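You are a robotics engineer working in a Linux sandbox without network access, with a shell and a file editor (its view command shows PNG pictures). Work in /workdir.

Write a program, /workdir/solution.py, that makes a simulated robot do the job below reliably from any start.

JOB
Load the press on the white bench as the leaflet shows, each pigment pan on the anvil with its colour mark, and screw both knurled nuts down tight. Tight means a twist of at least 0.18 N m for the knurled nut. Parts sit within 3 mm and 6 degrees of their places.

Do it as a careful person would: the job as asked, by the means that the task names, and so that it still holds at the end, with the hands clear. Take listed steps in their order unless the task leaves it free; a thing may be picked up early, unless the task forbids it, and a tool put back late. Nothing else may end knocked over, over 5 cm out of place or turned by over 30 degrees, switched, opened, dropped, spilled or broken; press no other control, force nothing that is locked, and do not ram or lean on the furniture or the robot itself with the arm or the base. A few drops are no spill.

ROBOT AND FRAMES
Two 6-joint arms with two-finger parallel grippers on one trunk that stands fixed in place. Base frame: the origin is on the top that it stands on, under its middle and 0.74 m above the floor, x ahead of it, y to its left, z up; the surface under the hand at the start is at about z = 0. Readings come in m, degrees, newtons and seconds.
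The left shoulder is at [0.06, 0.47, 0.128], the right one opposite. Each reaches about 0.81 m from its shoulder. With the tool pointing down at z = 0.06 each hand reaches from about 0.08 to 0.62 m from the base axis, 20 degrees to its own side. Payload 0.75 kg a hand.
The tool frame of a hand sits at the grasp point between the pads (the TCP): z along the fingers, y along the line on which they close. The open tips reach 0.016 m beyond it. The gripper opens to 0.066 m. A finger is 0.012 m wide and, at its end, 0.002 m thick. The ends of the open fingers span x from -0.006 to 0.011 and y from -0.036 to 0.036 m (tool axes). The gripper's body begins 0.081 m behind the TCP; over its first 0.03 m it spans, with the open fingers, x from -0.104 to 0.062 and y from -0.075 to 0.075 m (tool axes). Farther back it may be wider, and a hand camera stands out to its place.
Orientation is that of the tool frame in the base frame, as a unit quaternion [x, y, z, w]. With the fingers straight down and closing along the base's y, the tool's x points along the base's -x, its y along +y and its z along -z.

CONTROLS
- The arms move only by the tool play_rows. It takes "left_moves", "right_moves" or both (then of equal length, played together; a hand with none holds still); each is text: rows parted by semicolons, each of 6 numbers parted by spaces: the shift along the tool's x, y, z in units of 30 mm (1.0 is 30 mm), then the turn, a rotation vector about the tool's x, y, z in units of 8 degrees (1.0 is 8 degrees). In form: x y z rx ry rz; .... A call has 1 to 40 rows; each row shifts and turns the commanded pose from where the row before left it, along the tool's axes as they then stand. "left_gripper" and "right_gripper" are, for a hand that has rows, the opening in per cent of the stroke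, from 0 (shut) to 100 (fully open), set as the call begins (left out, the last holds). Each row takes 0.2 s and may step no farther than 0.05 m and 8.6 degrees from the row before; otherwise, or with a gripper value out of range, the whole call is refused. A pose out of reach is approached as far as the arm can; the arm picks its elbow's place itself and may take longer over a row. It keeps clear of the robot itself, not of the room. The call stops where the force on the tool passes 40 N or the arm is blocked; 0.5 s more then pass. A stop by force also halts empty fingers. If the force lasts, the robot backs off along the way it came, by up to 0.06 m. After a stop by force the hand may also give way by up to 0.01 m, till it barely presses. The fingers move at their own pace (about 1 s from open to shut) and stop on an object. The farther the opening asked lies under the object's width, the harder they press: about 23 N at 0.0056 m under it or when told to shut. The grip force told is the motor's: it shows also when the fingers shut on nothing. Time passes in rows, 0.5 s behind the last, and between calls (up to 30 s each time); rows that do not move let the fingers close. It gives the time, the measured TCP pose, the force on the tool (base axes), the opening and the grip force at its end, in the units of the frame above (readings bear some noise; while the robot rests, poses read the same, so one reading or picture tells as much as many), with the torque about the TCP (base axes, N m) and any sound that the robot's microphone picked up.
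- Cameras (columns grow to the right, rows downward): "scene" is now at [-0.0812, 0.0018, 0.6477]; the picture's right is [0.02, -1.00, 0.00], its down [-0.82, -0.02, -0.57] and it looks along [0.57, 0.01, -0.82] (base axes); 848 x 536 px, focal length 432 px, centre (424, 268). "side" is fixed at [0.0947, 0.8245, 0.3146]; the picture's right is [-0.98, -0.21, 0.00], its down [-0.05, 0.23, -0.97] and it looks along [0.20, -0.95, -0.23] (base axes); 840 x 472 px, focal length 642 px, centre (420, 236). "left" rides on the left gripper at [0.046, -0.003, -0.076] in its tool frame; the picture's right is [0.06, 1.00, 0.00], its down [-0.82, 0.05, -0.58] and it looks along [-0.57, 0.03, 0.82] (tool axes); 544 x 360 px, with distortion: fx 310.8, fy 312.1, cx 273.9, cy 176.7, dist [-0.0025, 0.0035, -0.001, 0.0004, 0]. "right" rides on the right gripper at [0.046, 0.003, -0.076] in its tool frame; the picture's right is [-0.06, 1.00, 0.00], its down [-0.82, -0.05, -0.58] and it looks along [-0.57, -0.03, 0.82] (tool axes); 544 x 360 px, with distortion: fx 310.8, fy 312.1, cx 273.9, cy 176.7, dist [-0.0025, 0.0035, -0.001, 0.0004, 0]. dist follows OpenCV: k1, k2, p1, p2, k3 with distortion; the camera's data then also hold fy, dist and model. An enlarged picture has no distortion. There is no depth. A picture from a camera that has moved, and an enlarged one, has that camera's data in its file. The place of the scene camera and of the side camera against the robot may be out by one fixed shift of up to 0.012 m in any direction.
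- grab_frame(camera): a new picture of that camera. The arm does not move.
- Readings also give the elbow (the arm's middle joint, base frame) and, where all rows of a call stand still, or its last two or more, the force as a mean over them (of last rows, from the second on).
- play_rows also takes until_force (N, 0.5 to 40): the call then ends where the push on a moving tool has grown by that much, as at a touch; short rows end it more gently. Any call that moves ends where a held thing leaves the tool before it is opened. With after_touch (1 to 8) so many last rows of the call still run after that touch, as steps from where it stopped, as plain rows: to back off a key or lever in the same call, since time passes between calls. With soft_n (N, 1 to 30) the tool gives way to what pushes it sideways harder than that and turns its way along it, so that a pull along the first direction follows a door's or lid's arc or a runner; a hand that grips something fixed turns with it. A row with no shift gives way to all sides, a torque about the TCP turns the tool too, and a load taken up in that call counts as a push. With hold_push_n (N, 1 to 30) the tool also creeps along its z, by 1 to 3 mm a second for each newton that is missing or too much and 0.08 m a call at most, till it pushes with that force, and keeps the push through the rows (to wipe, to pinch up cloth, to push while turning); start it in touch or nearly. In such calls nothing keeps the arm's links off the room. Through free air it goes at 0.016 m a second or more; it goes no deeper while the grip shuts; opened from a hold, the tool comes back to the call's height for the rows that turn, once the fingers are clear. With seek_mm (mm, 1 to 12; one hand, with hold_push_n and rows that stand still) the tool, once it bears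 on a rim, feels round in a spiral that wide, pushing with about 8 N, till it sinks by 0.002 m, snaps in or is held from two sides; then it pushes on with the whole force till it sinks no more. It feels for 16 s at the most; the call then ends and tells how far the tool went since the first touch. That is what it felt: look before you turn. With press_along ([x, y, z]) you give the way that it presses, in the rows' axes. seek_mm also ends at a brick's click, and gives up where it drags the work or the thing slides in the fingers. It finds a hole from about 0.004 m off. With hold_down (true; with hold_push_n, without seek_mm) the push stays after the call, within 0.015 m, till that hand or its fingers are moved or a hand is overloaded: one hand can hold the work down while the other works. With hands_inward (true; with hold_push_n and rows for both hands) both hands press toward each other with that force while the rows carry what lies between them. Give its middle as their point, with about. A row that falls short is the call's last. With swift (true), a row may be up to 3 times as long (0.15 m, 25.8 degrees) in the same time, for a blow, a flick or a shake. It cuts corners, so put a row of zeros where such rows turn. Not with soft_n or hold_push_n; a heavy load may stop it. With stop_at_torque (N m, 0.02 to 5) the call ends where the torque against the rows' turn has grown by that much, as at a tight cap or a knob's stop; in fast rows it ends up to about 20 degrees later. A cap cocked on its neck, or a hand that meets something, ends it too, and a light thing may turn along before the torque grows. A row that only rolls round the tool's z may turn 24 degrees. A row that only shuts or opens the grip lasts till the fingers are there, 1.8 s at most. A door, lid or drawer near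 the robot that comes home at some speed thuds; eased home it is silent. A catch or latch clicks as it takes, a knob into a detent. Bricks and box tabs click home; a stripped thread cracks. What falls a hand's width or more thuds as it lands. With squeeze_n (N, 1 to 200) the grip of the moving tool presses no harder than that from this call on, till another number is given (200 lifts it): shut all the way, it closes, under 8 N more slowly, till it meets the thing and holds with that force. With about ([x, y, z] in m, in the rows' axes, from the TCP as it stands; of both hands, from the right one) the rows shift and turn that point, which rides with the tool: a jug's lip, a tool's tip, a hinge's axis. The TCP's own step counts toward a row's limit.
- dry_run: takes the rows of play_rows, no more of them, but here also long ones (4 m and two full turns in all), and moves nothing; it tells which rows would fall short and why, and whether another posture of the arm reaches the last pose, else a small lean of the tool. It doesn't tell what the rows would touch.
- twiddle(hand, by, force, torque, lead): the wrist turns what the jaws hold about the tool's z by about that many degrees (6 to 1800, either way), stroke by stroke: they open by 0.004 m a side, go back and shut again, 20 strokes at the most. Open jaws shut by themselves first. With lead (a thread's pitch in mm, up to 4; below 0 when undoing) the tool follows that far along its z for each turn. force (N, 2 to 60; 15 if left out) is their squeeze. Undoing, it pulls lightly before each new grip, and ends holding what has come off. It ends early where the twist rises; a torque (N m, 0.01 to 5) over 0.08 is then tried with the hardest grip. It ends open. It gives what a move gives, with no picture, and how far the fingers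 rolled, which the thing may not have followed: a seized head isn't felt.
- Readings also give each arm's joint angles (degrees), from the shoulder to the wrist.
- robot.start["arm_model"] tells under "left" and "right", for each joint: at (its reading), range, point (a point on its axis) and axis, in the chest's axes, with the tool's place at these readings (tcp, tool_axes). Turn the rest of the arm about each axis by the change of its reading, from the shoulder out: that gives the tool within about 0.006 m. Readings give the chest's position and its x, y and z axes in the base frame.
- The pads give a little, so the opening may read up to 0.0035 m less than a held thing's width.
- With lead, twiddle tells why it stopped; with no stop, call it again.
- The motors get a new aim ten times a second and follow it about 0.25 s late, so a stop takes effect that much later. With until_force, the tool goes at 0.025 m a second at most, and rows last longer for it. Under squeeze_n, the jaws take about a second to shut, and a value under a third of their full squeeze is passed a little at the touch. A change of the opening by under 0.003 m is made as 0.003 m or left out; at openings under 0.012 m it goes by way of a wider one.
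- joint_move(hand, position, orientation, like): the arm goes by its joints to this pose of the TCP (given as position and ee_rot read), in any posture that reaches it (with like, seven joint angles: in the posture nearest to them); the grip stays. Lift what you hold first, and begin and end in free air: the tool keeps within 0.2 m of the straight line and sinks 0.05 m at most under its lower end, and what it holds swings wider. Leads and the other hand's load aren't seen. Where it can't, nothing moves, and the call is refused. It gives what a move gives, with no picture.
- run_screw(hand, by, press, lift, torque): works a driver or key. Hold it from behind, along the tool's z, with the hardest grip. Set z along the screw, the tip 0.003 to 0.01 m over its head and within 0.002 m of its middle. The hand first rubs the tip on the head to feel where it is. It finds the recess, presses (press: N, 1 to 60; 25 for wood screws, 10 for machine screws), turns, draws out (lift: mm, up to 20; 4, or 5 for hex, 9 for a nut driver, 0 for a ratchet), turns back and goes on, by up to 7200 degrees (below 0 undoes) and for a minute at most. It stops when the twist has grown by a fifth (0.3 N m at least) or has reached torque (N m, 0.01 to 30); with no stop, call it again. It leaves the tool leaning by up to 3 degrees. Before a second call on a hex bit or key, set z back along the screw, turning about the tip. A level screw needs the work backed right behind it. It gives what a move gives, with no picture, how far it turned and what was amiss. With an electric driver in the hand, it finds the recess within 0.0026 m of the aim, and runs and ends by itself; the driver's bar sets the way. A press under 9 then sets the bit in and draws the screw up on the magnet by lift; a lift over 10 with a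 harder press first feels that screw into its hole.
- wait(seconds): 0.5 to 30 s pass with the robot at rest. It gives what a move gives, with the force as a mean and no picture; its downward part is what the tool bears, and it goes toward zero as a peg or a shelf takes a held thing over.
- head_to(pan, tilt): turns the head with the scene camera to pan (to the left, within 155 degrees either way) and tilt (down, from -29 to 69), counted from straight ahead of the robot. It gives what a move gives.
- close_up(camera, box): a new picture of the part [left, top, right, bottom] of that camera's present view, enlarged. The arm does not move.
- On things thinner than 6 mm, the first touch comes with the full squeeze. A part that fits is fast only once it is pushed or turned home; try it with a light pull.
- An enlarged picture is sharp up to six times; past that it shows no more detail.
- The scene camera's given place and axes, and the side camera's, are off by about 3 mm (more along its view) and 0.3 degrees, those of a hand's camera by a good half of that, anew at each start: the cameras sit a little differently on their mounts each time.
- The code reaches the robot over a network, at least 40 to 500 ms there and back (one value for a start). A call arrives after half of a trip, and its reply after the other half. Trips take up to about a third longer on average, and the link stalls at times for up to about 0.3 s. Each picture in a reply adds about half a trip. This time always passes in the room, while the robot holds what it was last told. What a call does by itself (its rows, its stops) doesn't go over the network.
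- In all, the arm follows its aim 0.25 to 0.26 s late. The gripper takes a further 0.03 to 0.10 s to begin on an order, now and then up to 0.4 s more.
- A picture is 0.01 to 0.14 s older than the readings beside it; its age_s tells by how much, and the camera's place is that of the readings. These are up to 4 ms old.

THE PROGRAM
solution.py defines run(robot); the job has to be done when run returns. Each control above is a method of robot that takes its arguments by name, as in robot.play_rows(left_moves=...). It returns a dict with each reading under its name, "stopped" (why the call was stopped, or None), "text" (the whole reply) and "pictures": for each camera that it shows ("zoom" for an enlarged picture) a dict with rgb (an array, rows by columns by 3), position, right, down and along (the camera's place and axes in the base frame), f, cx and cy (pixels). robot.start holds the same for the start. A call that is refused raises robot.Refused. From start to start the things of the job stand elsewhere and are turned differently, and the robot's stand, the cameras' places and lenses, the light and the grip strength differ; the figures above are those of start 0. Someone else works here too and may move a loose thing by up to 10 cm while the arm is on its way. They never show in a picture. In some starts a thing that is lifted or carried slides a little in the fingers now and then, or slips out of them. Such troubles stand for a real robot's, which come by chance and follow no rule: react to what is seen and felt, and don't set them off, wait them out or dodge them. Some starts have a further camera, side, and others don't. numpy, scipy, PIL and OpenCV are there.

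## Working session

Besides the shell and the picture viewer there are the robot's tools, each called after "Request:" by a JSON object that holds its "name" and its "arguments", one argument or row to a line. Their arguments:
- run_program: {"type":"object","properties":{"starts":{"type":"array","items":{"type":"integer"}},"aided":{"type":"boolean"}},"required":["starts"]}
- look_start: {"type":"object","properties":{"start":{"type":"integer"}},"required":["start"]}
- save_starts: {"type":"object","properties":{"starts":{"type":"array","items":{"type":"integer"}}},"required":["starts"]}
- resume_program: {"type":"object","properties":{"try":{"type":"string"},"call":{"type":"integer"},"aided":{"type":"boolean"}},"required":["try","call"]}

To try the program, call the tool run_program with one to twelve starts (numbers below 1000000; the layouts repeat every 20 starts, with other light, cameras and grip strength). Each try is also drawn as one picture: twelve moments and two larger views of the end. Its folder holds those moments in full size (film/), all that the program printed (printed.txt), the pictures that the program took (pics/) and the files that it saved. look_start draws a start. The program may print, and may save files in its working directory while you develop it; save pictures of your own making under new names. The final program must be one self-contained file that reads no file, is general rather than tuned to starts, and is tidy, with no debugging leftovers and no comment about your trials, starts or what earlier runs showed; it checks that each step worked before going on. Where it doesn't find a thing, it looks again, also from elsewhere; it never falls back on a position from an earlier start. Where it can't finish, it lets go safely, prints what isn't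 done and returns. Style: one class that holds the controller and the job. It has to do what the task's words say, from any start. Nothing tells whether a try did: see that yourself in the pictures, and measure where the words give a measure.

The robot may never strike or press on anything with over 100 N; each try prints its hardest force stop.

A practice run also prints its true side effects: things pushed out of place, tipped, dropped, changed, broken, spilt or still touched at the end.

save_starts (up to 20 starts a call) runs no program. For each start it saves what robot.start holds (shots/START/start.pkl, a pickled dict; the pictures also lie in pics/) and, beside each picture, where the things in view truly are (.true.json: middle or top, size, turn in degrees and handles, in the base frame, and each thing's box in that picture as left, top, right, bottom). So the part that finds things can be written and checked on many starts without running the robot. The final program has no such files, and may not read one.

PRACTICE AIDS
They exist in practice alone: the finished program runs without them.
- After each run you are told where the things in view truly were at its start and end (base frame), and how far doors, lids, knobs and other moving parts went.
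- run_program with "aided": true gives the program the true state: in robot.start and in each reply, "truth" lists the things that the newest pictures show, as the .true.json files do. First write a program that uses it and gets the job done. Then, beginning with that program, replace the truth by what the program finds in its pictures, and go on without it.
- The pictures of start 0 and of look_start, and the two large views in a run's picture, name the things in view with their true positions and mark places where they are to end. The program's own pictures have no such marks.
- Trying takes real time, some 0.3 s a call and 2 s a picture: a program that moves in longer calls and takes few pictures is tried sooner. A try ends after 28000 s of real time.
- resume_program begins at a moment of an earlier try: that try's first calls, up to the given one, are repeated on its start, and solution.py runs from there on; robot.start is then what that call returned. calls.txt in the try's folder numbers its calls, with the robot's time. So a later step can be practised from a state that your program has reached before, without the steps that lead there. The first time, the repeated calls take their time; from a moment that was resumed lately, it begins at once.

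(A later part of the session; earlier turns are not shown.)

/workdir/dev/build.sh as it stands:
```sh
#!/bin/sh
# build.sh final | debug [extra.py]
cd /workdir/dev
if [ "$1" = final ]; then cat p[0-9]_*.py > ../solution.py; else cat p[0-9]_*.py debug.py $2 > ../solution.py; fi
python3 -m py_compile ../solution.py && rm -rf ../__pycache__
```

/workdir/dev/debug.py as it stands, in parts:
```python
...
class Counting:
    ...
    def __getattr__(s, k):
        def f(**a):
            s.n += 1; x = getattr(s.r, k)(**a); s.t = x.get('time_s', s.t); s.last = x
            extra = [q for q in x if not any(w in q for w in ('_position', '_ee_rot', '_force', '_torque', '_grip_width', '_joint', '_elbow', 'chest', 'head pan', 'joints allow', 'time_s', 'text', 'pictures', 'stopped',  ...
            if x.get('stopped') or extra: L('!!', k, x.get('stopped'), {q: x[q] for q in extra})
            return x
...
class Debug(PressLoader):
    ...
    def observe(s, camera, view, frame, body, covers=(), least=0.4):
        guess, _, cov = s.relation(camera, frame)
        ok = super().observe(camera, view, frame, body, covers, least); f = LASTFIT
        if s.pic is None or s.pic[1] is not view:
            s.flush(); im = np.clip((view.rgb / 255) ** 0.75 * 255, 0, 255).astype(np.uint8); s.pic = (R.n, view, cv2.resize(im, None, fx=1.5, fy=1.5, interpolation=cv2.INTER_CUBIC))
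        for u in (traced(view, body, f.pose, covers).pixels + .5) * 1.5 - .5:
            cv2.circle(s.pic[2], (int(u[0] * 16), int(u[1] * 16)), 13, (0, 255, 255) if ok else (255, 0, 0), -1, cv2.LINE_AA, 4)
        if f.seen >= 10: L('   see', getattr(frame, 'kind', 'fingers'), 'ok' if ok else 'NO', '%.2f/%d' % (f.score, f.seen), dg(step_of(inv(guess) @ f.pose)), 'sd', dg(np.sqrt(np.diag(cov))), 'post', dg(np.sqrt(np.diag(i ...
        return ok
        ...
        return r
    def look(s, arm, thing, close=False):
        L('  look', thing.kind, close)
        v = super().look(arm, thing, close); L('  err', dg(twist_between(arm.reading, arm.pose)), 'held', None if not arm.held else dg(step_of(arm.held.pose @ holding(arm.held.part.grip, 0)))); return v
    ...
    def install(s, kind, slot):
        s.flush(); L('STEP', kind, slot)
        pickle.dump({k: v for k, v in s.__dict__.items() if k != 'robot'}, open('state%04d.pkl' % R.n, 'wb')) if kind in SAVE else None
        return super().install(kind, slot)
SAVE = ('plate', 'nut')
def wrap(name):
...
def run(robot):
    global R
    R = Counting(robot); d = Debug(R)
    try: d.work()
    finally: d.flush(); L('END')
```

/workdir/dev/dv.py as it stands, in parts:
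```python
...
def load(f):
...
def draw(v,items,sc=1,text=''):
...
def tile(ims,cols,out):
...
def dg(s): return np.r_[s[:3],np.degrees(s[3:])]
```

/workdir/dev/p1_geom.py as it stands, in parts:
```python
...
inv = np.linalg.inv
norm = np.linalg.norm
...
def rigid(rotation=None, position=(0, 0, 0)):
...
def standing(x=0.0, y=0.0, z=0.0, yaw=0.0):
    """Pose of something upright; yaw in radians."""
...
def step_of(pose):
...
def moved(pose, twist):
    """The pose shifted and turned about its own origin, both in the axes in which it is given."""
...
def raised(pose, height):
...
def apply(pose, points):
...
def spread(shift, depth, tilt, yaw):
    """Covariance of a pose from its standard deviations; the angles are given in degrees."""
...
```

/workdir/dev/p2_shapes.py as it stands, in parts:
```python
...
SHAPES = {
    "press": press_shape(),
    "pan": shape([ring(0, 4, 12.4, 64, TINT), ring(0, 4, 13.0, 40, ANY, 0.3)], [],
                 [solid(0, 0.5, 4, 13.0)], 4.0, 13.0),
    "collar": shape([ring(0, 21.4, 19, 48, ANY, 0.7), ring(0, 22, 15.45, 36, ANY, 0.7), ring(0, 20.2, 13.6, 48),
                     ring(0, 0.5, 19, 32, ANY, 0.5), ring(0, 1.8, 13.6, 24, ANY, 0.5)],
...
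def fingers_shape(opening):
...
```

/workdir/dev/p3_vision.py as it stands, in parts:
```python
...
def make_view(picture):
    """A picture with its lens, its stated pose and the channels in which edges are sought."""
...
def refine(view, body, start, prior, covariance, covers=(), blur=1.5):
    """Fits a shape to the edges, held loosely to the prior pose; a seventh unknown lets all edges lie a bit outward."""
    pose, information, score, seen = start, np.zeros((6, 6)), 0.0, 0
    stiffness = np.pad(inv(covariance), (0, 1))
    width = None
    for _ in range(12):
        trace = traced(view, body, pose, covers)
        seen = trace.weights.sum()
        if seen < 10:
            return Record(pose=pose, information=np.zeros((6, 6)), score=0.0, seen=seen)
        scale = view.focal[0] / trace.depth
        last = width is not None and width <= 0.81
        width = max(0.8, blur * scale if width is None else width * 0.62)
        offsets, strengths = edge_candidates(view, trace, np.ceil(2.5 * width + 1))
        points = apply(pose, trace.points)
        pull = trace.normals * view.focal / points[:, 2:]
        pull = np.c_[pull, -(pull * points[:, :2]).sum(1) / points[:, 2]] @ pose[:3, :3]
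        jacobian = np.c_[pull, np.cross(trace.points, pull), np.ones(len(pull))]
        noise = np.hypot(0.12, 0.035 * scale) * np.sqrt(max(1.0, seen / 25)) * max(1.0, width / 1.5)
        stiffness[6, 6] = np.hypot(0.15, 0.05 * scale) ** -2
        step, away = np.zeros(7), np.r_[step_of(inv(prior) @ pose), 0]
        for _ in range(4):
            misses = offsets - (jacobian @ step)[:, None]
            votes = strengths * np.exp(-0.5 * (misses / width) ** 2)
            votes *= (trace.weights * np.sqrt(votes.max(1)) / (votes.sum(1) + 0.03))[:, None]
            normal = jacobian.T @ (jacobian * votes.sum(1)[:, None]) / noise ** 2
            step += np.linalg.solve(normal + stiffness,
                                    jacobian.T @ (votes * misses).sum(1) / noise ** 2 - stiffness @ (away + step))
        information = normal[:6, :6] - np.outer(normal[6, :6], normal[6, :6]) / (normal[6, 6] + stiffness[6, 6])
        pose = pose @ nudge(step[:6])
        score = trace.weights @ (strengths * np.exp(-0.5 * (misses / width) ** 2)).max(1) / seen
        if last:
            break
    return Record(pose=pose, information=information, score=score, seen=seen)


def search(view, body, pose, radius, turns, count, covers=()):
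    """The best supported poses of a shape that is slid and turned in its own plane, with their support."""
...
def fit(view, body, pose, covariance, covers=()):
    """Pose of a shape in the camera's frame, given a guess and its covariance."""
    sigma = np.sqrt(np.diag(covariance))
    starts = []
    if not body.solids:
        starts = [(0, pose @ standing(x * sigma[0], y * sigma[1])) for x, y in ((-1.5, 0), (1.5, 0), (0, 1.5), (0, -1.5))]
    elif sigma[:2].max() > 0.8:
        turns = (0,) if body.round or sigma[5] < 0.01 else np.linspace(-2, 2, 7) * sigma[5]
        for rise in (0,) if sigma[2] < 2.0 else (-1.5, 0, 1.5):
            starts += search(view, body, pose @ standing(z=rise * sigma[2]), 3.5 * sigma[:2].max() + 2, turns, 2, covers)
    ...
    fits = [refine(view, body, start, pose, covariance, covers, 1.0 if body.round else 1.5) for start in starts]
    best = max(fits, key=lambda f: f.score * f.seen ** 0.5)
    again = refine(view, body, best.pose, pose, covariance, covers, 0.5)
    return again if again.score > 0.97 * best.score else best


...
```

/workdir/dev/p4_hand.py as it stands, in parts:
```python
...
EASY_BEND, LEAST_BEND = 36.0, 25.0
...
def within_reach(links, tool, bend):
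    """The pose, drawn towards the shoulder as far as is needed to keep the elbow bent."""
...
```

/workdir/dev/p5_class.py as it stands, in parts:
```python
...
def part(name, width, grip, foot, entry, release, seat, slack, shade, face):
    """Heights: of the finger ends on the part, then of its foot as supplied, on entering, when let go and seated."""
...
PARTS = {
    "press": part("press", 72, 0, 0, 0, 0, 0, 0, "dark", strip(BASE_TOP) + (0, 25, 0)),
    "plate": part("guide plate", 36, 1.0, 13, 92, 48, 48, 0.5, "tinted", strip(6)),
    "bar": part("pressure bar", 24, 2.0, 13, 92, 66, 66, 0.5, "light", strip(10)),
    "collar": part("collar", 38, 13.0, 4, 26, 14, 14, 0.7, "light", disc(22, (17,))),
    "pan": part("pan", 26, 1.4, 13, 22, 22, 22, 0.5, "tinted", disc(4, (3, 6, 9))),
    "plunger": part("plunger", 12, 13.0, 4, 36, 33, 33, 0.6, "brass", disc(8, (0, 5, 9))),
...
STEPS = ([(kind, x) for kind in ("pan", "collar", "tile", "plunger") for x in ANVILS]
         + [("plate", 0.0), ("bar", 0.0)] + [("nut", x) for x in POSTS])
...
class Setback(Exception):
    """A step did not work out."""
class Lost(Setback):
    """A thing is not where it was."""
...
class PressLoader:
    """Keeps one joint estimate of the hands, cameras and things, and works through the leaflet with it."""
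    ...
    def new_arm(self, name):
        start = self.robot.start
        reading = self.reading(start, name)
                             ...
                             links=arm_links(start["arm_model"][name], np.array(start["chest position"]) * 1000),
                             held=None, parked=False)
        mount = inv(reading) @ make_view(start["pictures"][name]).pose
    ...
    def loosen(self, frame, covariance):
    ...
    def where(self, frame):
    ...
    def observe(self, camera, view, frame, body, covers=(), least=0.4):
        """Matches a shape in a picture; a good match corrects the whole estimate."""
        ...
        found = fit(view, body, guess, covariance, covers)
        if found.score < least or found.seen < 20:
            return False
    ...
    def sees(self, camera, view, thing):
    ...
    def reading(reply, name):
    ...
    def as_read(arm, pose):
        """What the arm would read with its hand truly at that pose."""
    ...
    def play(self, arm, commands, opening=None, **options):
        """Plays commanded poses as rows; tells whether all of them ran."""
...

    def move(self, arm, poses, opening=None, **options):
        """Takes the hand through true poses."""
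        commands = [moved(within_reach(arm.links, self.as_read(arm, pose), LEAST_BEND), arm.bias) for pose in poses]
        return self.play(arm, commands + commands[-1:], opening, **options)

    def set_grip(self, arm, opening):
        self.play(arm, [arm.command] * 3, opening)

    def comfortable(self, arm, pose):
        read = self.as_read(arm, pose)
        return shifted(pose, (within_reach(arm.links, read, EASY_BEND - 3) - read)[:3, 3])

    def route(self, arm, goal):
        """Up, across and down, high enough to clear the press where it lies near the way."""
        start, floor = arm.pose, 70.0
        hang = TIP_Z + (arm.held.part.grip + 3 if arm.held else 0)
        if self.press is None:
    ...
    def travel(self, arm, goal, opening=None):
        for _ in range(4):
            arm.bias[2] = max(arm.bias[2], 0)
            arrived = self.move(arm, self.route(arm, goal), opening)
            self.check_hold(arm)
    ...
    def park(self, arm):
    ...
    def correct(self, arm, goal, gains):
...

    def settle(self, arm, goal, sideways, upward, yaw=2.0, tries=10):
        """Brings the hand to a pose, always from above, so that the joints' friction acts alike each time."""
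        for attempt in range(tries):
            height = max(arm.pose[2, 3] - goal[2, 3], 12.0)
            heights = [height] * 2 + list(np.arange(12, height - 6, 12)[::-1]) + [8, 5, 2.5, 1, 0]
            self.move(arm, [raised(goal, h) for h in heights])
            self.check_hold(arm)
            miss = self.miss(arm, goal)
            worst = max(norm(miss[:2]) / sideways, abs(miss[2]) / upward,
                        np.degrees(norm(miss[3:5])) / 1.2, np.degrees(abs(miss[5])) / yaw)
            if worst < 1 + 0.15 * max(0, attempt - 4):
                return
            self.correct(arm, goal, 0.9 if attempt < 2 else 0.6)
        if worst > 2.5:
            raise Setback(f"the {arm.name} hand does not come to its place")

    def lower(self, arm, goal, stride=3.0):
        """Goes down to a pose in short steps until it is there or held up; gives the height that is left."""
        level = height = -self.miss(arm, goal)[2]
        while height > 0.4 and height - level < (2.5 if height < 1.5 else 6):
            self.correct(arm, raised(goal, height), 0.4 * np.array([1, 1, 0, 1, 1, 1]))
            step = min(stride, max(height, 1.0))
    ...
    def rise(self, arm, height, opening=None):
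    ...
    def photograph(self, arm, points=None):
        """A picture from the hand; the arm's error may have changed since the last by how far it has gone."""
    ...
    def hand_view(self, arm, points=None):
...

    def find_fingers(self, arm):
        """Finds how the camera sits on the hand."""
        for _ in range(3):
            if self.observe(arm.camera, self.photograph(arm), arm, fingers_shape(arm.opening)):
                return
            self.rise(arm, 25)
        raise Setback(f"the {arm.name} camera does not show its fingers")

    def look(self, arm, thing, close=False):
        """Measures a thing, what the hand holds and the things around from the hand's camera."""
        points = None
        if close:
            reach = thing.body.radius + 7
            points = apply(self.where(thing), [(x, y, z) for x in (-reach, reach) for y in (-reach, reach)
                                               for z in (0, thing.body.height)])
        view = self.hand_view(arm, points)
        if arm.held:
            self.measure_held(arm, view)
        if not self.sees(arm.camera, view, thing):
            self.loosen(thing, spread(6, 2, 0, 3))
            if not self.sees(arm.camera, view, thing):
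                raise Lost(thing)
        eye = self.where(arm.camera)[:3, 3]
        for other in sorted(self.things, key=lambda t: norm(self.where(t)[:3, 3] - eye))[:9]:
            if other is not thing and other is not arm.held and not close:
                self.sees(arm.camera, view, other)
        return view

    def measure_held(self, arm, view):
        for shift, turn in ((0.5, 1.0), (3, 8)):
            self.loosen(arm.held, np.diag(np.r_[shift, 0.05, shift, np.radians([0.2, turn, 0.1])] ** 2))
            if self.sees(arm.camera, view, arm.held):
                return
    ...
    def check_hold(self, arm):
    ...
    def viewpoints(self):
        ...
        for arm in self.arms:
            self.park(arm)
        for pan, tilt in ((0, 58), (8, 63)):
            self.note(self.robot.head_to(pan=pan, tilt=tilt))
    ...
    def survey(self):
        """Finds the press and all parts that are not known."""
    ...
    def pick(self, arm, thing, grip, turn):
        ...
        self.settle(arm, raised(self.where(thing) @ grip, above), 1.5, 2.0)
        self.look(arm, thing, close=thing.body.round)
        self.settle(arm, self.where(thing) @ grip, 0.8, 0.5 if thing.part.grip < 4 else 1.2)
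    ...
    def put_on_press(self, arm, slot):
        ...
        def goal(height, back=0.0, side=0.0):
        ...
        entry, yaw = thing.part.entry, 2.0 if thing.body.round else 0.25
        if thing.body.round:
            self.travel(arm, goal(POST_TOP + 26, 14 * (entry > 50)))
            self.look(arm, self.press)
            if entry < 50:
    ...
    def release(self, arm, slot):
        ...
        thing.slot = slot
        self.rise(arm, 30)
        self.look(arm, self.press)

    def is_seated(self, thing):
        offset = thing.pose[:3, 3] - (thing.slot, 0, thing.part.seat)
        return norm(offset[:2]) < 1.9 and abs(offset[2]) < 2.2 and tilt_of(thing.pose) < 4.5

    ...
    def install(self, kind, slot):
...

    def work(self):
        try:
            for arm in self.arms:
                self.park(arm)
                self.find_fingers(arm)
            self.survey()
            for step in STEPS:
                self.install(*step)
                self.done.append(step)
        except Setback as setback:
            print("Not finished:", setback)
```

View /tmp/m.png

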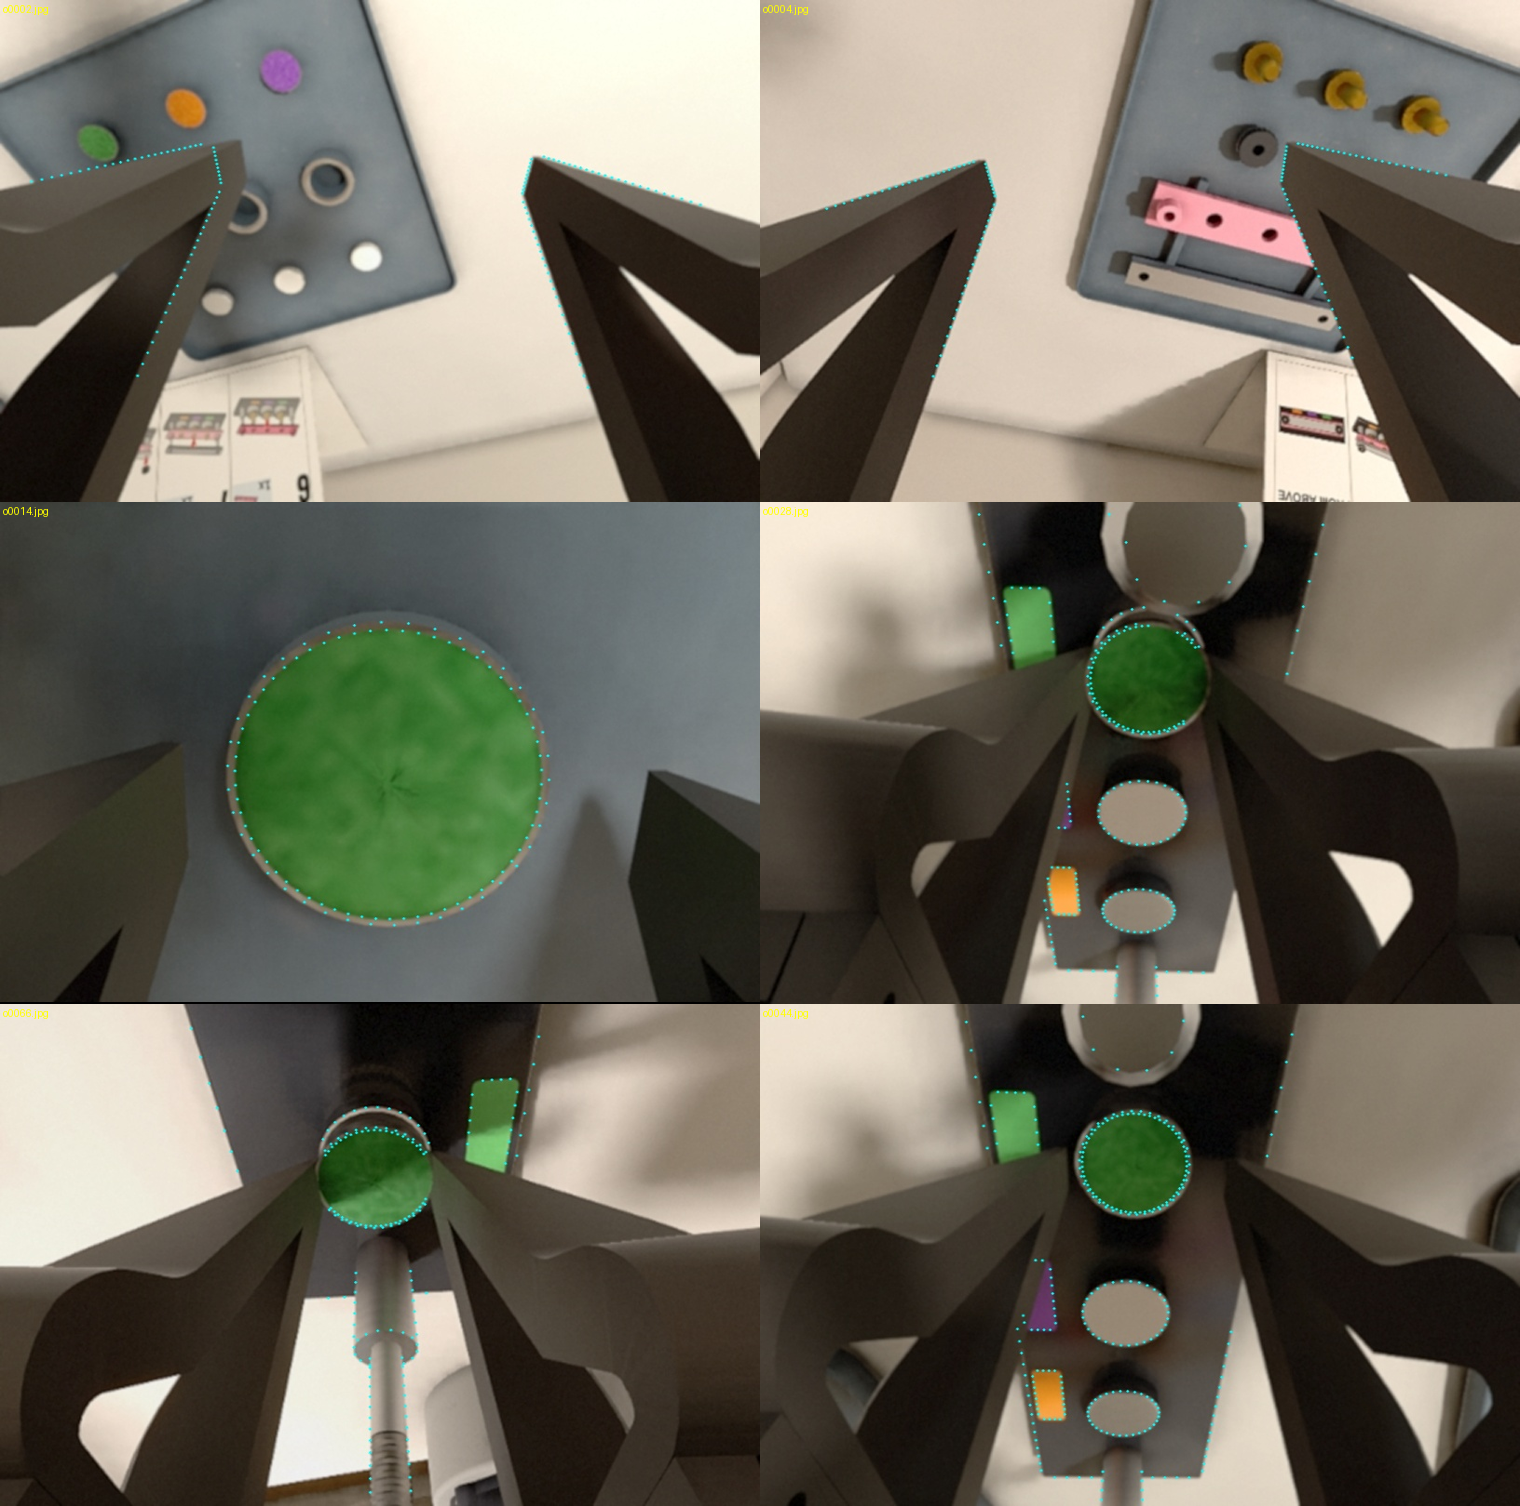

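```bash
cd /workdir/dev; ls ../runs/009_start5/pics | head -8; cat > e5.py <<'E'
from dv import *
st=pickle.load(open('../shots/5/start.pkl','rb'))
v=make_view(load('../runs/009_start5/pics/001_left'))
mount=inv(PressLoader.reading(st,'left'))@make_view(st['pictures']['left']).pose
g=inv(mount); b=fingers_shape(66); C=spread(2,2,.3,.3)
ims=[]
for x,y,z in ((0,0,0),(-3,0,0),(3,0,0),(0,3,0),(0,-3,0),(0,0,3),(0,0,-3)):
    f=refine(v,b,g@standing(x,y,z),g,C,(),1.5); print(x,y,z,'%.2f %d'%(f.score,f.seen),dg(step_of(inv(g)@f.pose)))
    if len(ims)<2: ims.append(draw(v,[(b,g,()),(b,f.pose,())],1.5))
tile(ims,2,'/tmp/m.png')
E
python3 e5.py
```

```text
000_left.json
000_left.png
000_right.json
000_right.png
000_scene.json
000_scene.png
000_side.json
000_side.pngTraceback (most recent call last):
  File "/workdir/dev/e5.py", line 3, in <module>
    v=make_view(load('../runs/009_start5/pics/001_left'))
                ~~~~^^^^^^^^^^^^^^^^^^^^^^^^^^^^^^^^^^^^
  File "/workdir/dev/dv.py", line 7, in load
    d=json.load(open(f+'.json')); d['rgb']=np.array(Image.open(f+'.png').convert('RGB')); return d
                ~~~~^^^^^^^^^^^
FileNotFoundError: [Errno 2] No such file or directory: '../runs/009_start5/pics/001_left.json'
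```

View /tmp/m.png

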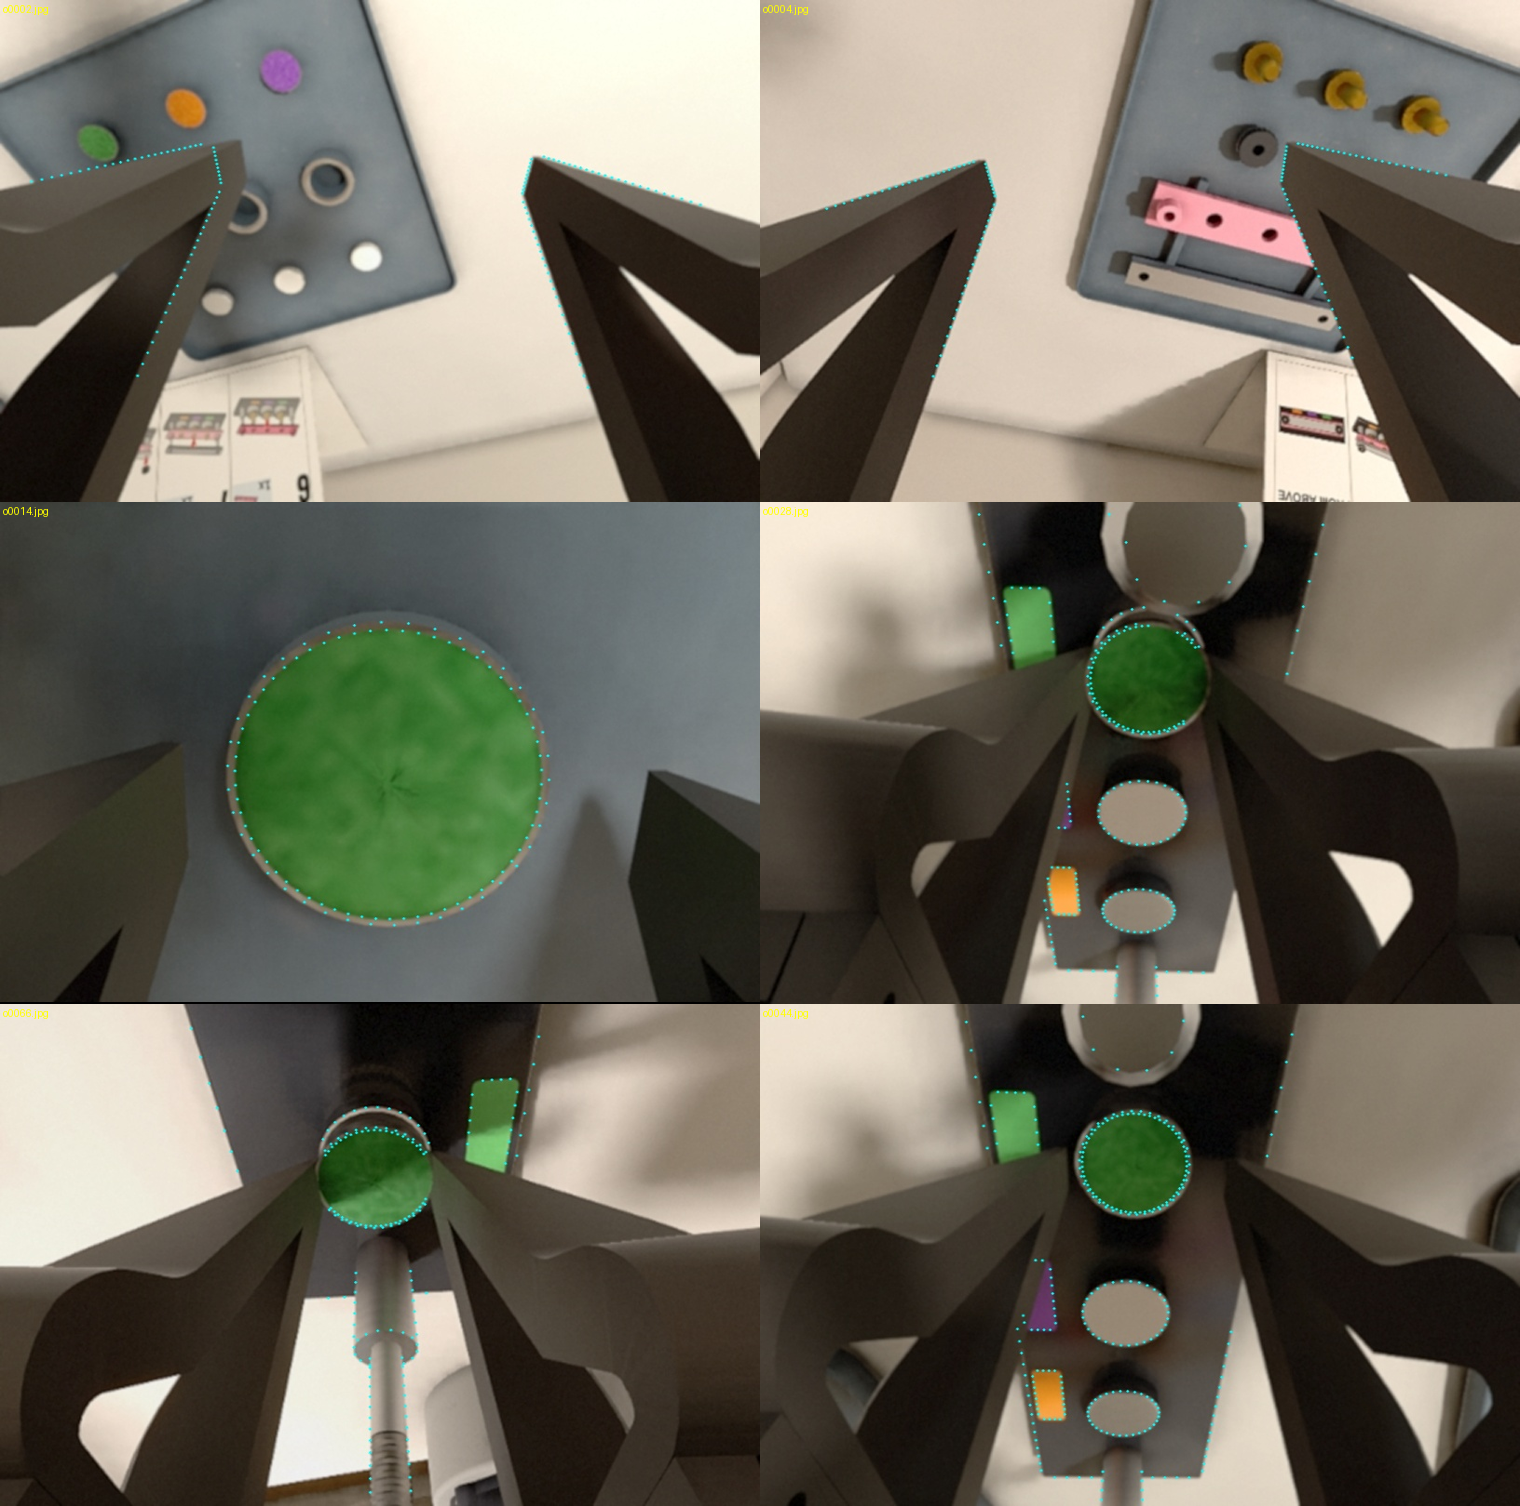

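```bash
cd /workdir/dev; ls ../runs/009_start5/pics | sed -n 9,14p; sed -i 's/001_left/002_left/' e5.py; python3 e5.py
```

```text
002_left.json
002_left.png
005_right.json
005_right.png
007_scene.json
007_scene.png
0 0 0 0.55 116 [ 0.69  0.21  0.88 -0.43  0.23 -0.36]
-3 0 0 0.32 116 [-0.78  0.56  1.68  0.04  0.63 -0.84]
3 0 0 0.55 116 [ 0.69  0.21  0.86 -0.43  0.23 -0.37]
0 3 0 0.55 116 [ 0.69  0.21  0.9  -0.43  0.22 -0.36]
0 -3 0 0.58 116 [ 3.44 -2.97 -6.91 -0.16  0.56 -1.4 ]
0 0 3 0.55 116 [ 0.69  0.21  0.88 -0.42  0.23 -0.37]
0 0 -3 0.55 116 [ 0.7   0.21  0.85 -0.43  0.22 -0.37]
```

```bash
cd /workdir/dev; python3 - <<'E'
s=open('p3_vision.py').read()
s=s.replace("np.hypot(0.15, 0.05 * scale) ** -2","np.hypot(0.35, 0.04 * scale) ** -2")
s=s.replace("""    best = max(fits, key=lambda f: f.score * f.seen ** 0.5)
""","""    best = max(fits, key=lambda f: f.score * f.seen ** 0.5 * np.exp(-f.surprise / 120))
""")
s=s.replace("return Record(pose=pose, information=np.zeros((6, 6)), score=0.0, seen=seen)","return Record(pose=pose, information=np.zeros((6, 6)), score=0.0, seen=seen, surprise=0.0)")
s=s.replace("    return Record(pose=pose, information=information, score=score, seen=seen)","""    away = step_of(inv(prior) @ pose)
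    return Record(pose=pose, information=information, score=score, seen=seen, surprise=away @ stiffness[:6, :6] @ away)""")
open('p3_vision.py','w').write(s)

s=open('p5_class.py').read()
def rep(a,b,cnt=1):
    global s
    assert s.count(a)>=1,a
    s=s.replace(a,b)
def between(a,b,new):
    global s
    i=s.index(a); j=s.index(b,i); s=s[:i]+new+s[j:]
rep("if found.score < least or found.seen < 20:","if found.score < least or found.seen < 20 or found.surprise > 50:")
rep("held=None, parked=False)","held=None, parked=False, sense=1)")
between("    def move(self","    def set_grip",'''    def move(self, arm, poses, opening=None, **options):
        """Takes the hand through true poses. The bias makes up for friction going down; going up it is reversed."""
        commands, last = [], arm.pose
        for pose in poses:
            fall = last[2, 3] - pose[2, 3]
            if fall * arm.sense < -0.9:
                arm.sense *= -1
                commands += [self.command_for(arm, last)]
            commands += [self.command_for(arm, pose)]
            last = pose
        return self.play(arm, commands + commands[-1:], opening, **options)

    def command_for(self, arm, pose):
        return moved(within_reach(arm.links, self.as_read(arm, pose), LEAST_BEND), arm.sense * arm.bias)

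''')
rep("            arm.bias[2] = max(arm.bias[2], 0)\n","            arm.bias = np.array([0, 0, -3.5, 0, 0, 0])\n")
between("    def settle(self","    def lower(self",'''    def settle(self, arm, goal, sideways, upward, yaw=2.0, tries=10):
        """Brings the hand to a pose, always from above, so that the joints' friction acts alike each time."""
        stuck = 0
        for attempt in range(tries):
            height = max(arm.pose[2, 3] - goal[2, 3], 12.0)
            heights = [height] * 2 + list(np.arange(12, height - 6, 12)[::-1]) + [8, 5, 2.5, 1, 0]
            self.move(arm, [raised(goal, h) for h in heights])
            self.check_hold(arm)
            miss = self.miss(arm, goal)
            worst = max(norm(miss[:2]) / sideways, abs(miss[2]) / upward,
                        np.degrees(norm(miss[3:5])) / 1.2, np.degrees(abs(miss[5])) / yaw)
            if worst < 1 + 0.15 * max(0, attempt - 4):
                return
            stuck = stuck + 1 if miss[2] < -max(upward, 1.5) else 0
            if stuck > 2:
                raise Setback(f"the {arm.name} hand is held up")
            self.correct(arm, goal, 0.9 if attempt < 2 else 0.6)
        if worst > 2.5:
            raise Setback(f"the {arm.name} hand does not come to its place")

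''')
between("    def find_fingers","    def measure_held",'''    def find_fingers(self, arm):
        """Finds how the camera sits on the hand, from the fingers against different backgrounds."""
        start, matches = arm.pose, 0
        for turn in (0, 40, -40, 80, -80):
            if turn:
                self.travel(arm, standing(*start[:3, 3], np.radians(turn)) @ rigid(start[:3, :3]))
            matches += self.observe(arm.camera, self.photograph(arm), arm, fingers_shape(arm.opening), least=0.5)
            if matches == 2:
                return
        if not matches:
            raise Setback(f"the {arm.name} camera does not show its fingers")

    def look(self, arm, thing, closely=None):
        """Measures a thing, what the hand holds and the things around; a round thing may be enlarged as well."""
        view = self.hand_view(arm)
        if arm.held:
            self.measure_held(arm, view)
        if not self.sees(arm.camera, view, thing):
            self.loosen(thing, spread(6, 2, 0, 3))
            if not self.sees(arm.camera, view, thing):
                raise Lost(thing)
        eye = self.where(arm.camera)[:3, 3]
        for other in sorted(self.things, key=lambda t: norm(self.where(t)[:3, 3] - eye))[:9]:
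            if other is not thing and other is not arm.held:
                self.sees(arm.camera, view, other)
        if closely and closely.body.round:
            reach = closely.body.radius + 7
            box = [(x, y, z) for x in (-reach, reach) for y in (-reach, reach) for z in (0, closely.body.height)]
            self.sees(arm.camera, self.hand_view(arm, apply(self.where(closely), box)), closely)
        return view

''')
rep("self.look(arm, thing, close=thing.body.round)","self.look(arm, thing, thing)")
rep("""        if thing.body.round:
            self.look(arm, self.press)
        self.settle(arm, goal(entry + 2.5)""","""        if thing.body.round:
            self.look(arm, self.press, thing)
        self.settle(arm, goal(entry + 2.5)""")
rep("""        self.rise(arm, 30)
        self.look(arm, self.press)""","""        self.rise(arm, 25)
        self.look(arm, self.press, thing)""")
rep("abs(offset[2]) < 2.2 and","-4 < offset[2] < 2.2 and")
rep('part("pan", 26, 1.4,','part("pan", 26, 1.0,')
rep("""                self.park(arm)
                self.find_fingers(arm)""","""                self.park(arm)
                self.find_fingers(arm)""")
open('p5_class.py','w').write(s)

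s=open('debug.py').read()
rep("'taken', 'truth'","'taken', 'truth', 'mean force', 'times; it has'")
rep("def look(s, arm, thing, close=False):","def look(s, arm, thing, close=None):")
rep("L('  look', thing.kind, close)","L('  look', thing.kind, close and close.kind)")
rep("'%.2f/%d' % (f.score, f.seen)","'%.2f/%d/%.0f%s' % (f.score, f.seen, f.surprise, 'z' if view.focal[0] > 450 else '')")
rep(", 'post', dg(np.sqrt(np.diag(inv(inv(cov) + f.information)))).round(2).tolist())",")")
rep("pickle.dump({k: v for k, v in s.__dict__.items() if k != 'robot'}, open('state%04d.pkl' % R.n, 'wb')) if kind in SAVE else None","""if kind in SAVE:
            keep = [a.wide for a in s.arms], s.bench.view
            def slim(v): return Record(**{**v.__dict__, 'rgb': v.rgb.astype(np.uint8), 'channels': None, 'gain': None})
            for a in s.arms: a.wide = slim(a.wide)
            s.bench.view = slim(s.bench.view)
            pickle.dump({k: v for k, v in s.__dict__.items() if k not in ('robot', 'pic')}, open('state%04d.pkl' % R.n, 'wb'))
            for a, w in zip(s.arms, keep[0]): a.wide = w
            s.bench.view = keep[1]""")
rep("SAVE = ('plate', 'nut')","SAVE = ('collar', 'tile', 'plunger', 'plate', 'bar', 'nut')")
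rep("    try: d.work()","""    try:
        if 'RESUME' in globals():
            d.__dict__.update(pickle.load(open(RESUME, 'rb'))); d.bench.view.rgb = d.bench.view.rgb.astype(np.float32)
            for t in d.things: t.body, t.part = SHAPES[t.kind], PARTS[t.kind]
            R.n = int(RESUME[-8:-4])
        d.work()""")
rep("R = Counting(robot); d = Debug(R)","R = Counting(robot); d = Debug.__new__(Debug) if 'RESUME' in globals() else Debug(R); d.robot = R")
open('debug.py','w').write(s)
s=open('p5_class.py').read()
between("    def work(self","        except Setback as setback",'''    def work(self):
        try:
            if self.press is None:
                for arm in self.arms:
                    self.park(arm)
                    self.find_fingers(arm)
                self.survey()
            for step in STEPS[len(self.done):]:
                self.install(*step)
                self.done.append(step)
''')
open('p5_class.py','w').write(s)
E
cat > sm.py <<'E'
import sys,re
# compact summary of a log: sm.py rundir [from to]
L=open(sys.argv[1]+'/log.txt').read().splitlines()
if len(sys.argv)>2:
    a,b=int(sys.argv[2]),int(sys.argv[3]); pat=sys.argv[4] if len(sys.argv)>4 else '.'
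    for l in L:
        if a<=int(l.split('/')[0])<=b and re.search(pat,l): print(re.sub(r' +',' ',l).replace('[ ','[').replace(' ]',']')[:190])
else:
    for l in L:
        if re.search(r'PLAN|SEATED|RAISED|!!|SURVEY|END|fingers|put_on_press ->|NOTE',l): print(re.sub(r' +',' ',l)[:150])
E
./build.sh debug
```

```text
(no output)
```

Request:
{"name": "run_program", "arguments": {
  "starts": [5]
}}

```text
start 5: the program ran to its end; ended at 544 s after 260 calls; force stops 0; side effects: none; picture: runs/010_start5/film.png
truly, at the start (base frame, m): three pan press middle [0.22, 0.0, 0.046], turned -17.0 degrees; pan of loose green pigment middle [0.266, 0.186, 0.015], turned -88.0 degrees; die collar middle [0.342, 0.332, 0.015], turned -88.0 degrees; pressing tile middle [0.422, 0.335, 0.014], turned -88.0 degrees; brass plunger middle [0.262, -0.19, 0.021], turned -90.0 degrees; pan of loose purple pigment middle [0.262, 0.33, 0.015], turned -88.0 degrees; die collar middle [0.344, 0.26, 0.015], turned -88.0 degrees; pressing tile middle [0.424, 0.263, 0.014], turned -88.0 degrees; brass plunger middle [0.262, -0.25, 0.021], turned -90.0 degrees; pan of loose orange pigment middle [0.264, 0.258, 0.015], turned -88.0 degrees; die collar middle [0.346, 0.188, 0.015], turned -88.0 degrees; pressing tile middle [0.426, 0.191, 0.014], turned -88.0 degrees; brass plunger middle [0.262, -0.31, 0.021], turned -90.0 degrees; guide plate middle [0.379, -0.25, 0.022], turned -90.0 degrees; pressure bar middle [0.447, -0.25, 0.018], turned -90.0 degrees; knurled nut middle [0.315, -0.21, 0.012], turned -90.0 degrees
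truly, at the end (base frame, m): three pan press middle [0.22, 0.0, 0.046], turned -17.0 degrees; pan of loose green pigment middle [0.173, 0.014, 0.024], turned 124.0 degrees; die collar middle [0.263, -0.014, 0.031], turned -73.0 degrees; pressing tile middle [0.422, 0.335, 0.014], turned -88.0 degrees; brass plunger middle [0.262, -0.19, 0.021], turned -90.0 degrees; pan of loose purple pigment middle [0.221, 0.0, 0.024], turned -79.0 degrees; die collar middle [0.22, 0.0, 0.025], turned -43.0 degrees; pressing tile middle [0.424, 0.263, 0.014], turned -88.0 degrees; brass plunger middle [0.262, -0.25, 0.021], turned -90.0 degrees; pan of loose orange pigment middle [0.267, -0.013, 0.024], turned -71.0 degrees; die collar middle [0.174, 0.014, 0.025], turned -64.0 degrees; pressing tile middle [0.426, 0.191, 0.014], turned -88.0 degrees; brass plunger middle [0.262, -0.31, 0.021], turned -90.0 degrees; guide plate middle [0.379, -0.25, 0.022], turned -90.0 degrees; pressure bar middle [0.447, -0.25, 0.018], turned -90.0 degrees; knurled nut middle [0.315, -0.21, 0.012], turned -90.0 degrees
Not finished: not found: collar
```

```bash
cd /workdir/dev; python3 sm.py ../runs/010_start5
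```

```text
2/4 see fingers ok 0.55/116/4 [ 0.7 0.2 0.8 -0.4 0.1 -0.3] sd [2. 2.1 2. 0.3 0.3 0.3]
4/7 see fingers ok 0.78/116/2 [-0. -0. 0. -0. 0. -0.1] sd [0.1 0.1 0.2 0.1 0.1 0.1]
6/11 see fingers ok 0.73/116/8 [ 1.3 -1.1 -2.4 0.6 0.3 0.2] sd [2. 2.1 2. 0.3 0.3 0.3]
8/14 see fingers ok 0.72/116/3 [-0. 0. 0.1 0. 0. 0.1] sd [0.1 0. 0.2 0.1 0.1 0.1]
8/14 SURVEY
15/22 PLAN pan -48.0 left cost 0.6 lean 0 rest None 0.1s
41/100 put_on_press -> 0.9
45/103 SEATED pan True [ 0.8 -0.1 -0.4] tilt 0.5
45/103 PLAN pan 0.0 left cost 0.2 lean 0 rest None 0.0s
80/185 put_on_press -> -0.1
84/189 SEATED pan True [-0.8 -0.1 -0.8] tilt 1.1
84/189 PLAN pan 48.0 left cost 0.3 lean 0 rest None 0.0s
120/270 put_on_press -> -0.1
124/274 SEATED pan True [-0.7 -0.4 -0.5] tilt 0.5
124/274 PLAN collar -48.0 left cost 0.4 lean 0 rest None 0.1s
153/335 put_on_press -> 13.1
157/339 SEATED collar True [0. 0. 0.] tilt 0.0
157/339 PLAN collar 0.0 left cost 0.2 lean 0 rest None 0.0s
187/399 put_on_press -> 6.2
191/403 SEATED collar True [-0.4 0.2 2.1] tilt 0.2
191/403 PLAN collar 48.0 left cost 0.2 lean 0 rest None 0.0s
225/479 put_on_press -> 15.3
229/482 SEATED collar False [-4.2 -1.5 6.3] tilt 5.9
229/482 PLAN collar 48.0 left cost 0.4 lean 0 rest None 0.1s
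231/486 pick RAISED the collar is not in sight
231/486 SURVEY
260/544 END
```

```bash
cd /workdir/dev; python3 sm.py ../runs/010_start5 124 157 'mv|err|see (press|collar)|settle|lower'
```

```text
124/274 err [-0.1 6.3 -0.3 2.9 -0.8 -0.] held None
125/279 mv 19 z91.9 miss [-2.8 2.1 1.1 0.4 0.3 0.2] bias [0. 0. -3.5 0. 0. 0.] F [0.9 -1.1 4.3] w49.3 post [89. 65. -17.]
126/279 see collar ok 0.57/131/2 [0.8 2.4 4.1 0.8 -1.1 -0.] sd [5.6 5.6 4.7 1.4 1.4 3.5]
126/279 err [-2.7 5.4 -1.4 3.4 -0.5 0.] held None
126/279 settle 1.5 2.0
127/282 mv 9 z49.7 miss [-2.8 3.1 0.2 0.4 0.4 0.2] bias [0. 0. -3.5 0. 0. 0.] F [0.9 -1.3 5.4] w49.3 post [93. 57. -17.]
128/285 mv 7 z49.7 miss [-0.8 -0.2 1.5 -0. -0. -0.] bias [-2.4 2.7 -3.3 0.3 0.4 0.2] F [1.2 -2. 5.1] w49.3 post [94. 57. -16.]
129/285 see collar ok 0.50/131/5 [-0.1 0.3 -0. 0.6 0.2 0.6] sd [0.8 0.8 0.9 0.3 0.3 3.2]
130/285 see collar ok 0.50/131/9z [0.2 0.1 -0.6 0.2 0.5 0.5] sd [0.2 0.1 0.4 0.2 0.2 3.1]
130/285 err [-2.9 6.2 -0.7 2.5 -0.2 -0.2] held None
130/285 settle 0.8 1.2
131/288 mv 7 z33.7 miss [-1.2 -1. 1.2 0.3 -0.2 -0.4] bias [-2.4 2.7 -3.3 0.3 0.4 0.2] F [1.8 -1.5 5.] w49.3 post [94. 55. -15.]
132/291 mv 7 z33.7 miss [-0.4 0.3 0.7 -0.3 -0.2 -0.3] bias [-3.5 1.8 -2.3 0.5 0.2 -0.1] F [3.3 -2.1 4.7] w49.3 post [94. 55. -14.]
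134/294 mv 5 z67.5 miss [-2. 0.7 9.4 -0.4 -0.8 -0.3] bias [-3.5 1.8 -2.3 0.5 0.2 -0.1] F [0.6 -0.2 -7.6] w36.9 post [91. 61. -14.]
135/300 mv 22 z146.2 miss [-2.8 1.4 2.3 0.2 0.3 0.1] bias [0. 0. -3.5 0. 0. 0.] F [0.4 -0.8 5.2] w36.9 post [63. 81. 43.]
136/300 see collar ok 0.45/119/13 [-0.1 0.2 -2.3 0.1 2.8 -0.] sd [0.8 0.6 0.8 1. 1.4 1.5]
136/300 see press ok 0.53/151/1 [-5.8 -2.7 -1.7 -0.1 0.5 -0.4] sd [6. 6.1 5. 1.4 1.4 1.4]
136/300 err [1.7 6.6 0.3 2.5 -0.8 0.4] held [-1. 0.1 1.3 -0.1 2.5 0.1]
136/300 settle 3 3
137/304 mv 11 z88.6 miss [-3.2 1.4 1.1 0.4 0.5 -0.] bias [0. 0. -3.5 0. 0. 0.] F [-0.2 -1.9 4.3] w36.9 post [73. 68. 44.]
138/306 mv 7 z88.6 miss [-2. -0.1 1.8 -0.2 0. 0.] bias [-2.7 1.2 -2.5 0.3 0.4 -0.] F [0.7 -3. 3.4] w36.9 post [73. 68. 44.]
139/306 see collar ok 0.60/119/23 [-0.8 -0.1 2.2 -0.2 -2.5 0.1] sd [0.5 0.1 0.6 0.3 1. 1.5]
139/306 see press ok 0.57/140/1 [0.9 0.5 -0.4 -0.1 -0.1 0.2] sd [1.2 1.2 1.1 0.3 0.3 0.3]
139/306 err [0.8 6.5 0.8 2.6 -0.8 0.1] held [0.9 0.1 -1.1 0. 0.1 0.]
139/306 settle 1.0 1.2 4.0
140/309 mv 8 z58.2 miss [-0.6 1.2 0.9 -0.1 0.3 0.2] bias [-2.7 1.2 -2.5 0.3 0.4 -0.] F [0.5 -1.7 4.6] w36.9 post [73. 66. 43.]
141/312 mv 7 z58.2 miss [-1. -0.8 2.4 -0.3 -0.2 -0.1] bias [-3.2 2.3 -1.8 0.3 0.7 0.1] F [1. -5.3 2.6] w36.9 post [74. 66. 42.]
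142/315 mv 7 z58.2 miss [0.2 -0.9 3.6 -0.5 -0. -0.1] bias [-4.1 1.6 0.4 -0.1 0.5 0.] F [1.9 -8.2 1.4] w36.9 post [74. 66. 43.]
143/317 mv 7 z58.2 miss [-0.4 -1.4 3.8 -0.5 -0.3 0.1] bias [-4. 1.2 2.6 -0.4 0.5 0.] F [3.3 -10.8 0.] w36.9 post [74. 66. 42.]
144/320 mv 7 z58.2 miss [-0.6 -0.3 0.7 -0.3 0. -0.3] bias [-4.3 0.5 4.9 -0.7 0.3 0.1] F [2.5 -8.3 1.7] w36.9 post [73. 66. 43.]
145/320 see collar ok 0.67/118/1 [-0.2 -0. 0.6 0. -0.3 0.] sd [0.5 0.1 0.6 0.2 1. 1.5]
145/320 see press ok 0.55/142/3 [0.4 0.4 0.4 -0.1 0. 0.3] sd [0.7 0.7 0.7 0.2 0.2 0.2]
146/320 see collar ok 0.67/119/4z [0.2 -0. -0.5 -0. 0.2 0.] sd [0.1 0. 0.3 0.1 0.1 1.4]
146/320 err [0.3 6.4 0.4 2.7 -0.8 -0.2] held [1. 0.1 -1.2 0.1 -0. -0.]
146/320 settle 0.7 1.2 2.0
147/323 mv 7 z56.6 miss [-0.5 -0.6 0.6 0. -0.1 -0.3] bias [-4.3 0.5 4.9 -0.7 0.3 0.1] F [3.5 -9.6 0.5] w36.9 post [74. 66. 43.]
148/326 mv 7 z56.6 miss [0.1 1.2 -0.3 -0.2 0.2 0.3] bias [-4.8 -0.1 5.5 -0.7 0.2 -0.2] F [2.1 -8.6 1.6] w36.9 post [73. 66. 43.]
149/329 mv 7 z56.6 miss [-0.8 -0.9 2.2 -0.1 -0.2 -0.2] bias [-4.7 1. 5.2 -0.9 0.4 0.1] F [3.7 -10.6 0.5] w36.9 post [74. 66. 43.]
150/331 mv 7 z56.6 miss [0.3 -0.2 0.5 -0. 0.1 -0.] bias [-5.2 0.5 6.5 -0.9 0.3 -0.] F [3.7 -11.9 0.3] w36.9 post [74. 66. 43.]
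150/331 lower 2.5
151/333 mv 2 z53.7 miss [0. 0.4 -1.5 0.2 0.2 -0.1] bias [-5.1 0.4 6.5 -0.9 0.4 -0.1] F [3.9 -11.3 4.5] w36.9 post [74. 65. 43.]
152/334 mv 2 z51.2 miss [-0.4 1.1 -4.1 0.6 0.3 -0.1] bias [-5. 0.6 6.5 -0.8 0.4 -0.1] F [2.8 -10.5 6.4] w36.9 post [74. 65. 43.]
153/335 mv 2 z48.7 miss [-1.2 2. -6.6 1. 0.3 -0.] bias [-5.2 0.9 6.5 -0.6 0.6 -0.1] F [2.5 -8. 6.4] w36.9 post [74. 64. 43.]
153/335 lower -> 13.1
155/339 mv 4 z80.5 miss [-7.1 -2.3 20.1 -2.1 0.3 -0.] bias [-5.2 0.9 6.5 -0.6 0.6 -0.1] F [-0.3 1.3 -6.8] w48.7 post [72. 68. 42.]
156/339 see press ok 0.56/149/3 [-0. -0.5 -0.2 -0. -0. -0.1] sd [0.3 0.3 0.3 0.1 0.1 0.1]
156/339 see collar NO 0.18/117/6 [-1.7 -0.3 -2.1 -2.9 3.5 -0.1] sd [1.5 1.5 1.5 3. 3. 1.]
157/339 see collar NO 0.20/115/47z [7.5 2.8 -6.1 -1.1 -4.5 0.] sd [1.5 1.5 1.5 3. 3. 1.]
157/339 err [0.3 6.9 0.6 2.7 -0.8 -0.2] held None
```

```bash
cd /workdir/runs/010_start5; python3 ../../dev/mont.py /tmp/m.png 3 600 o0130.jpg o0136.jpg o0146.jpg o0156.jpg o0191.jpg o0229.jpg
```

```text
(no output)
```

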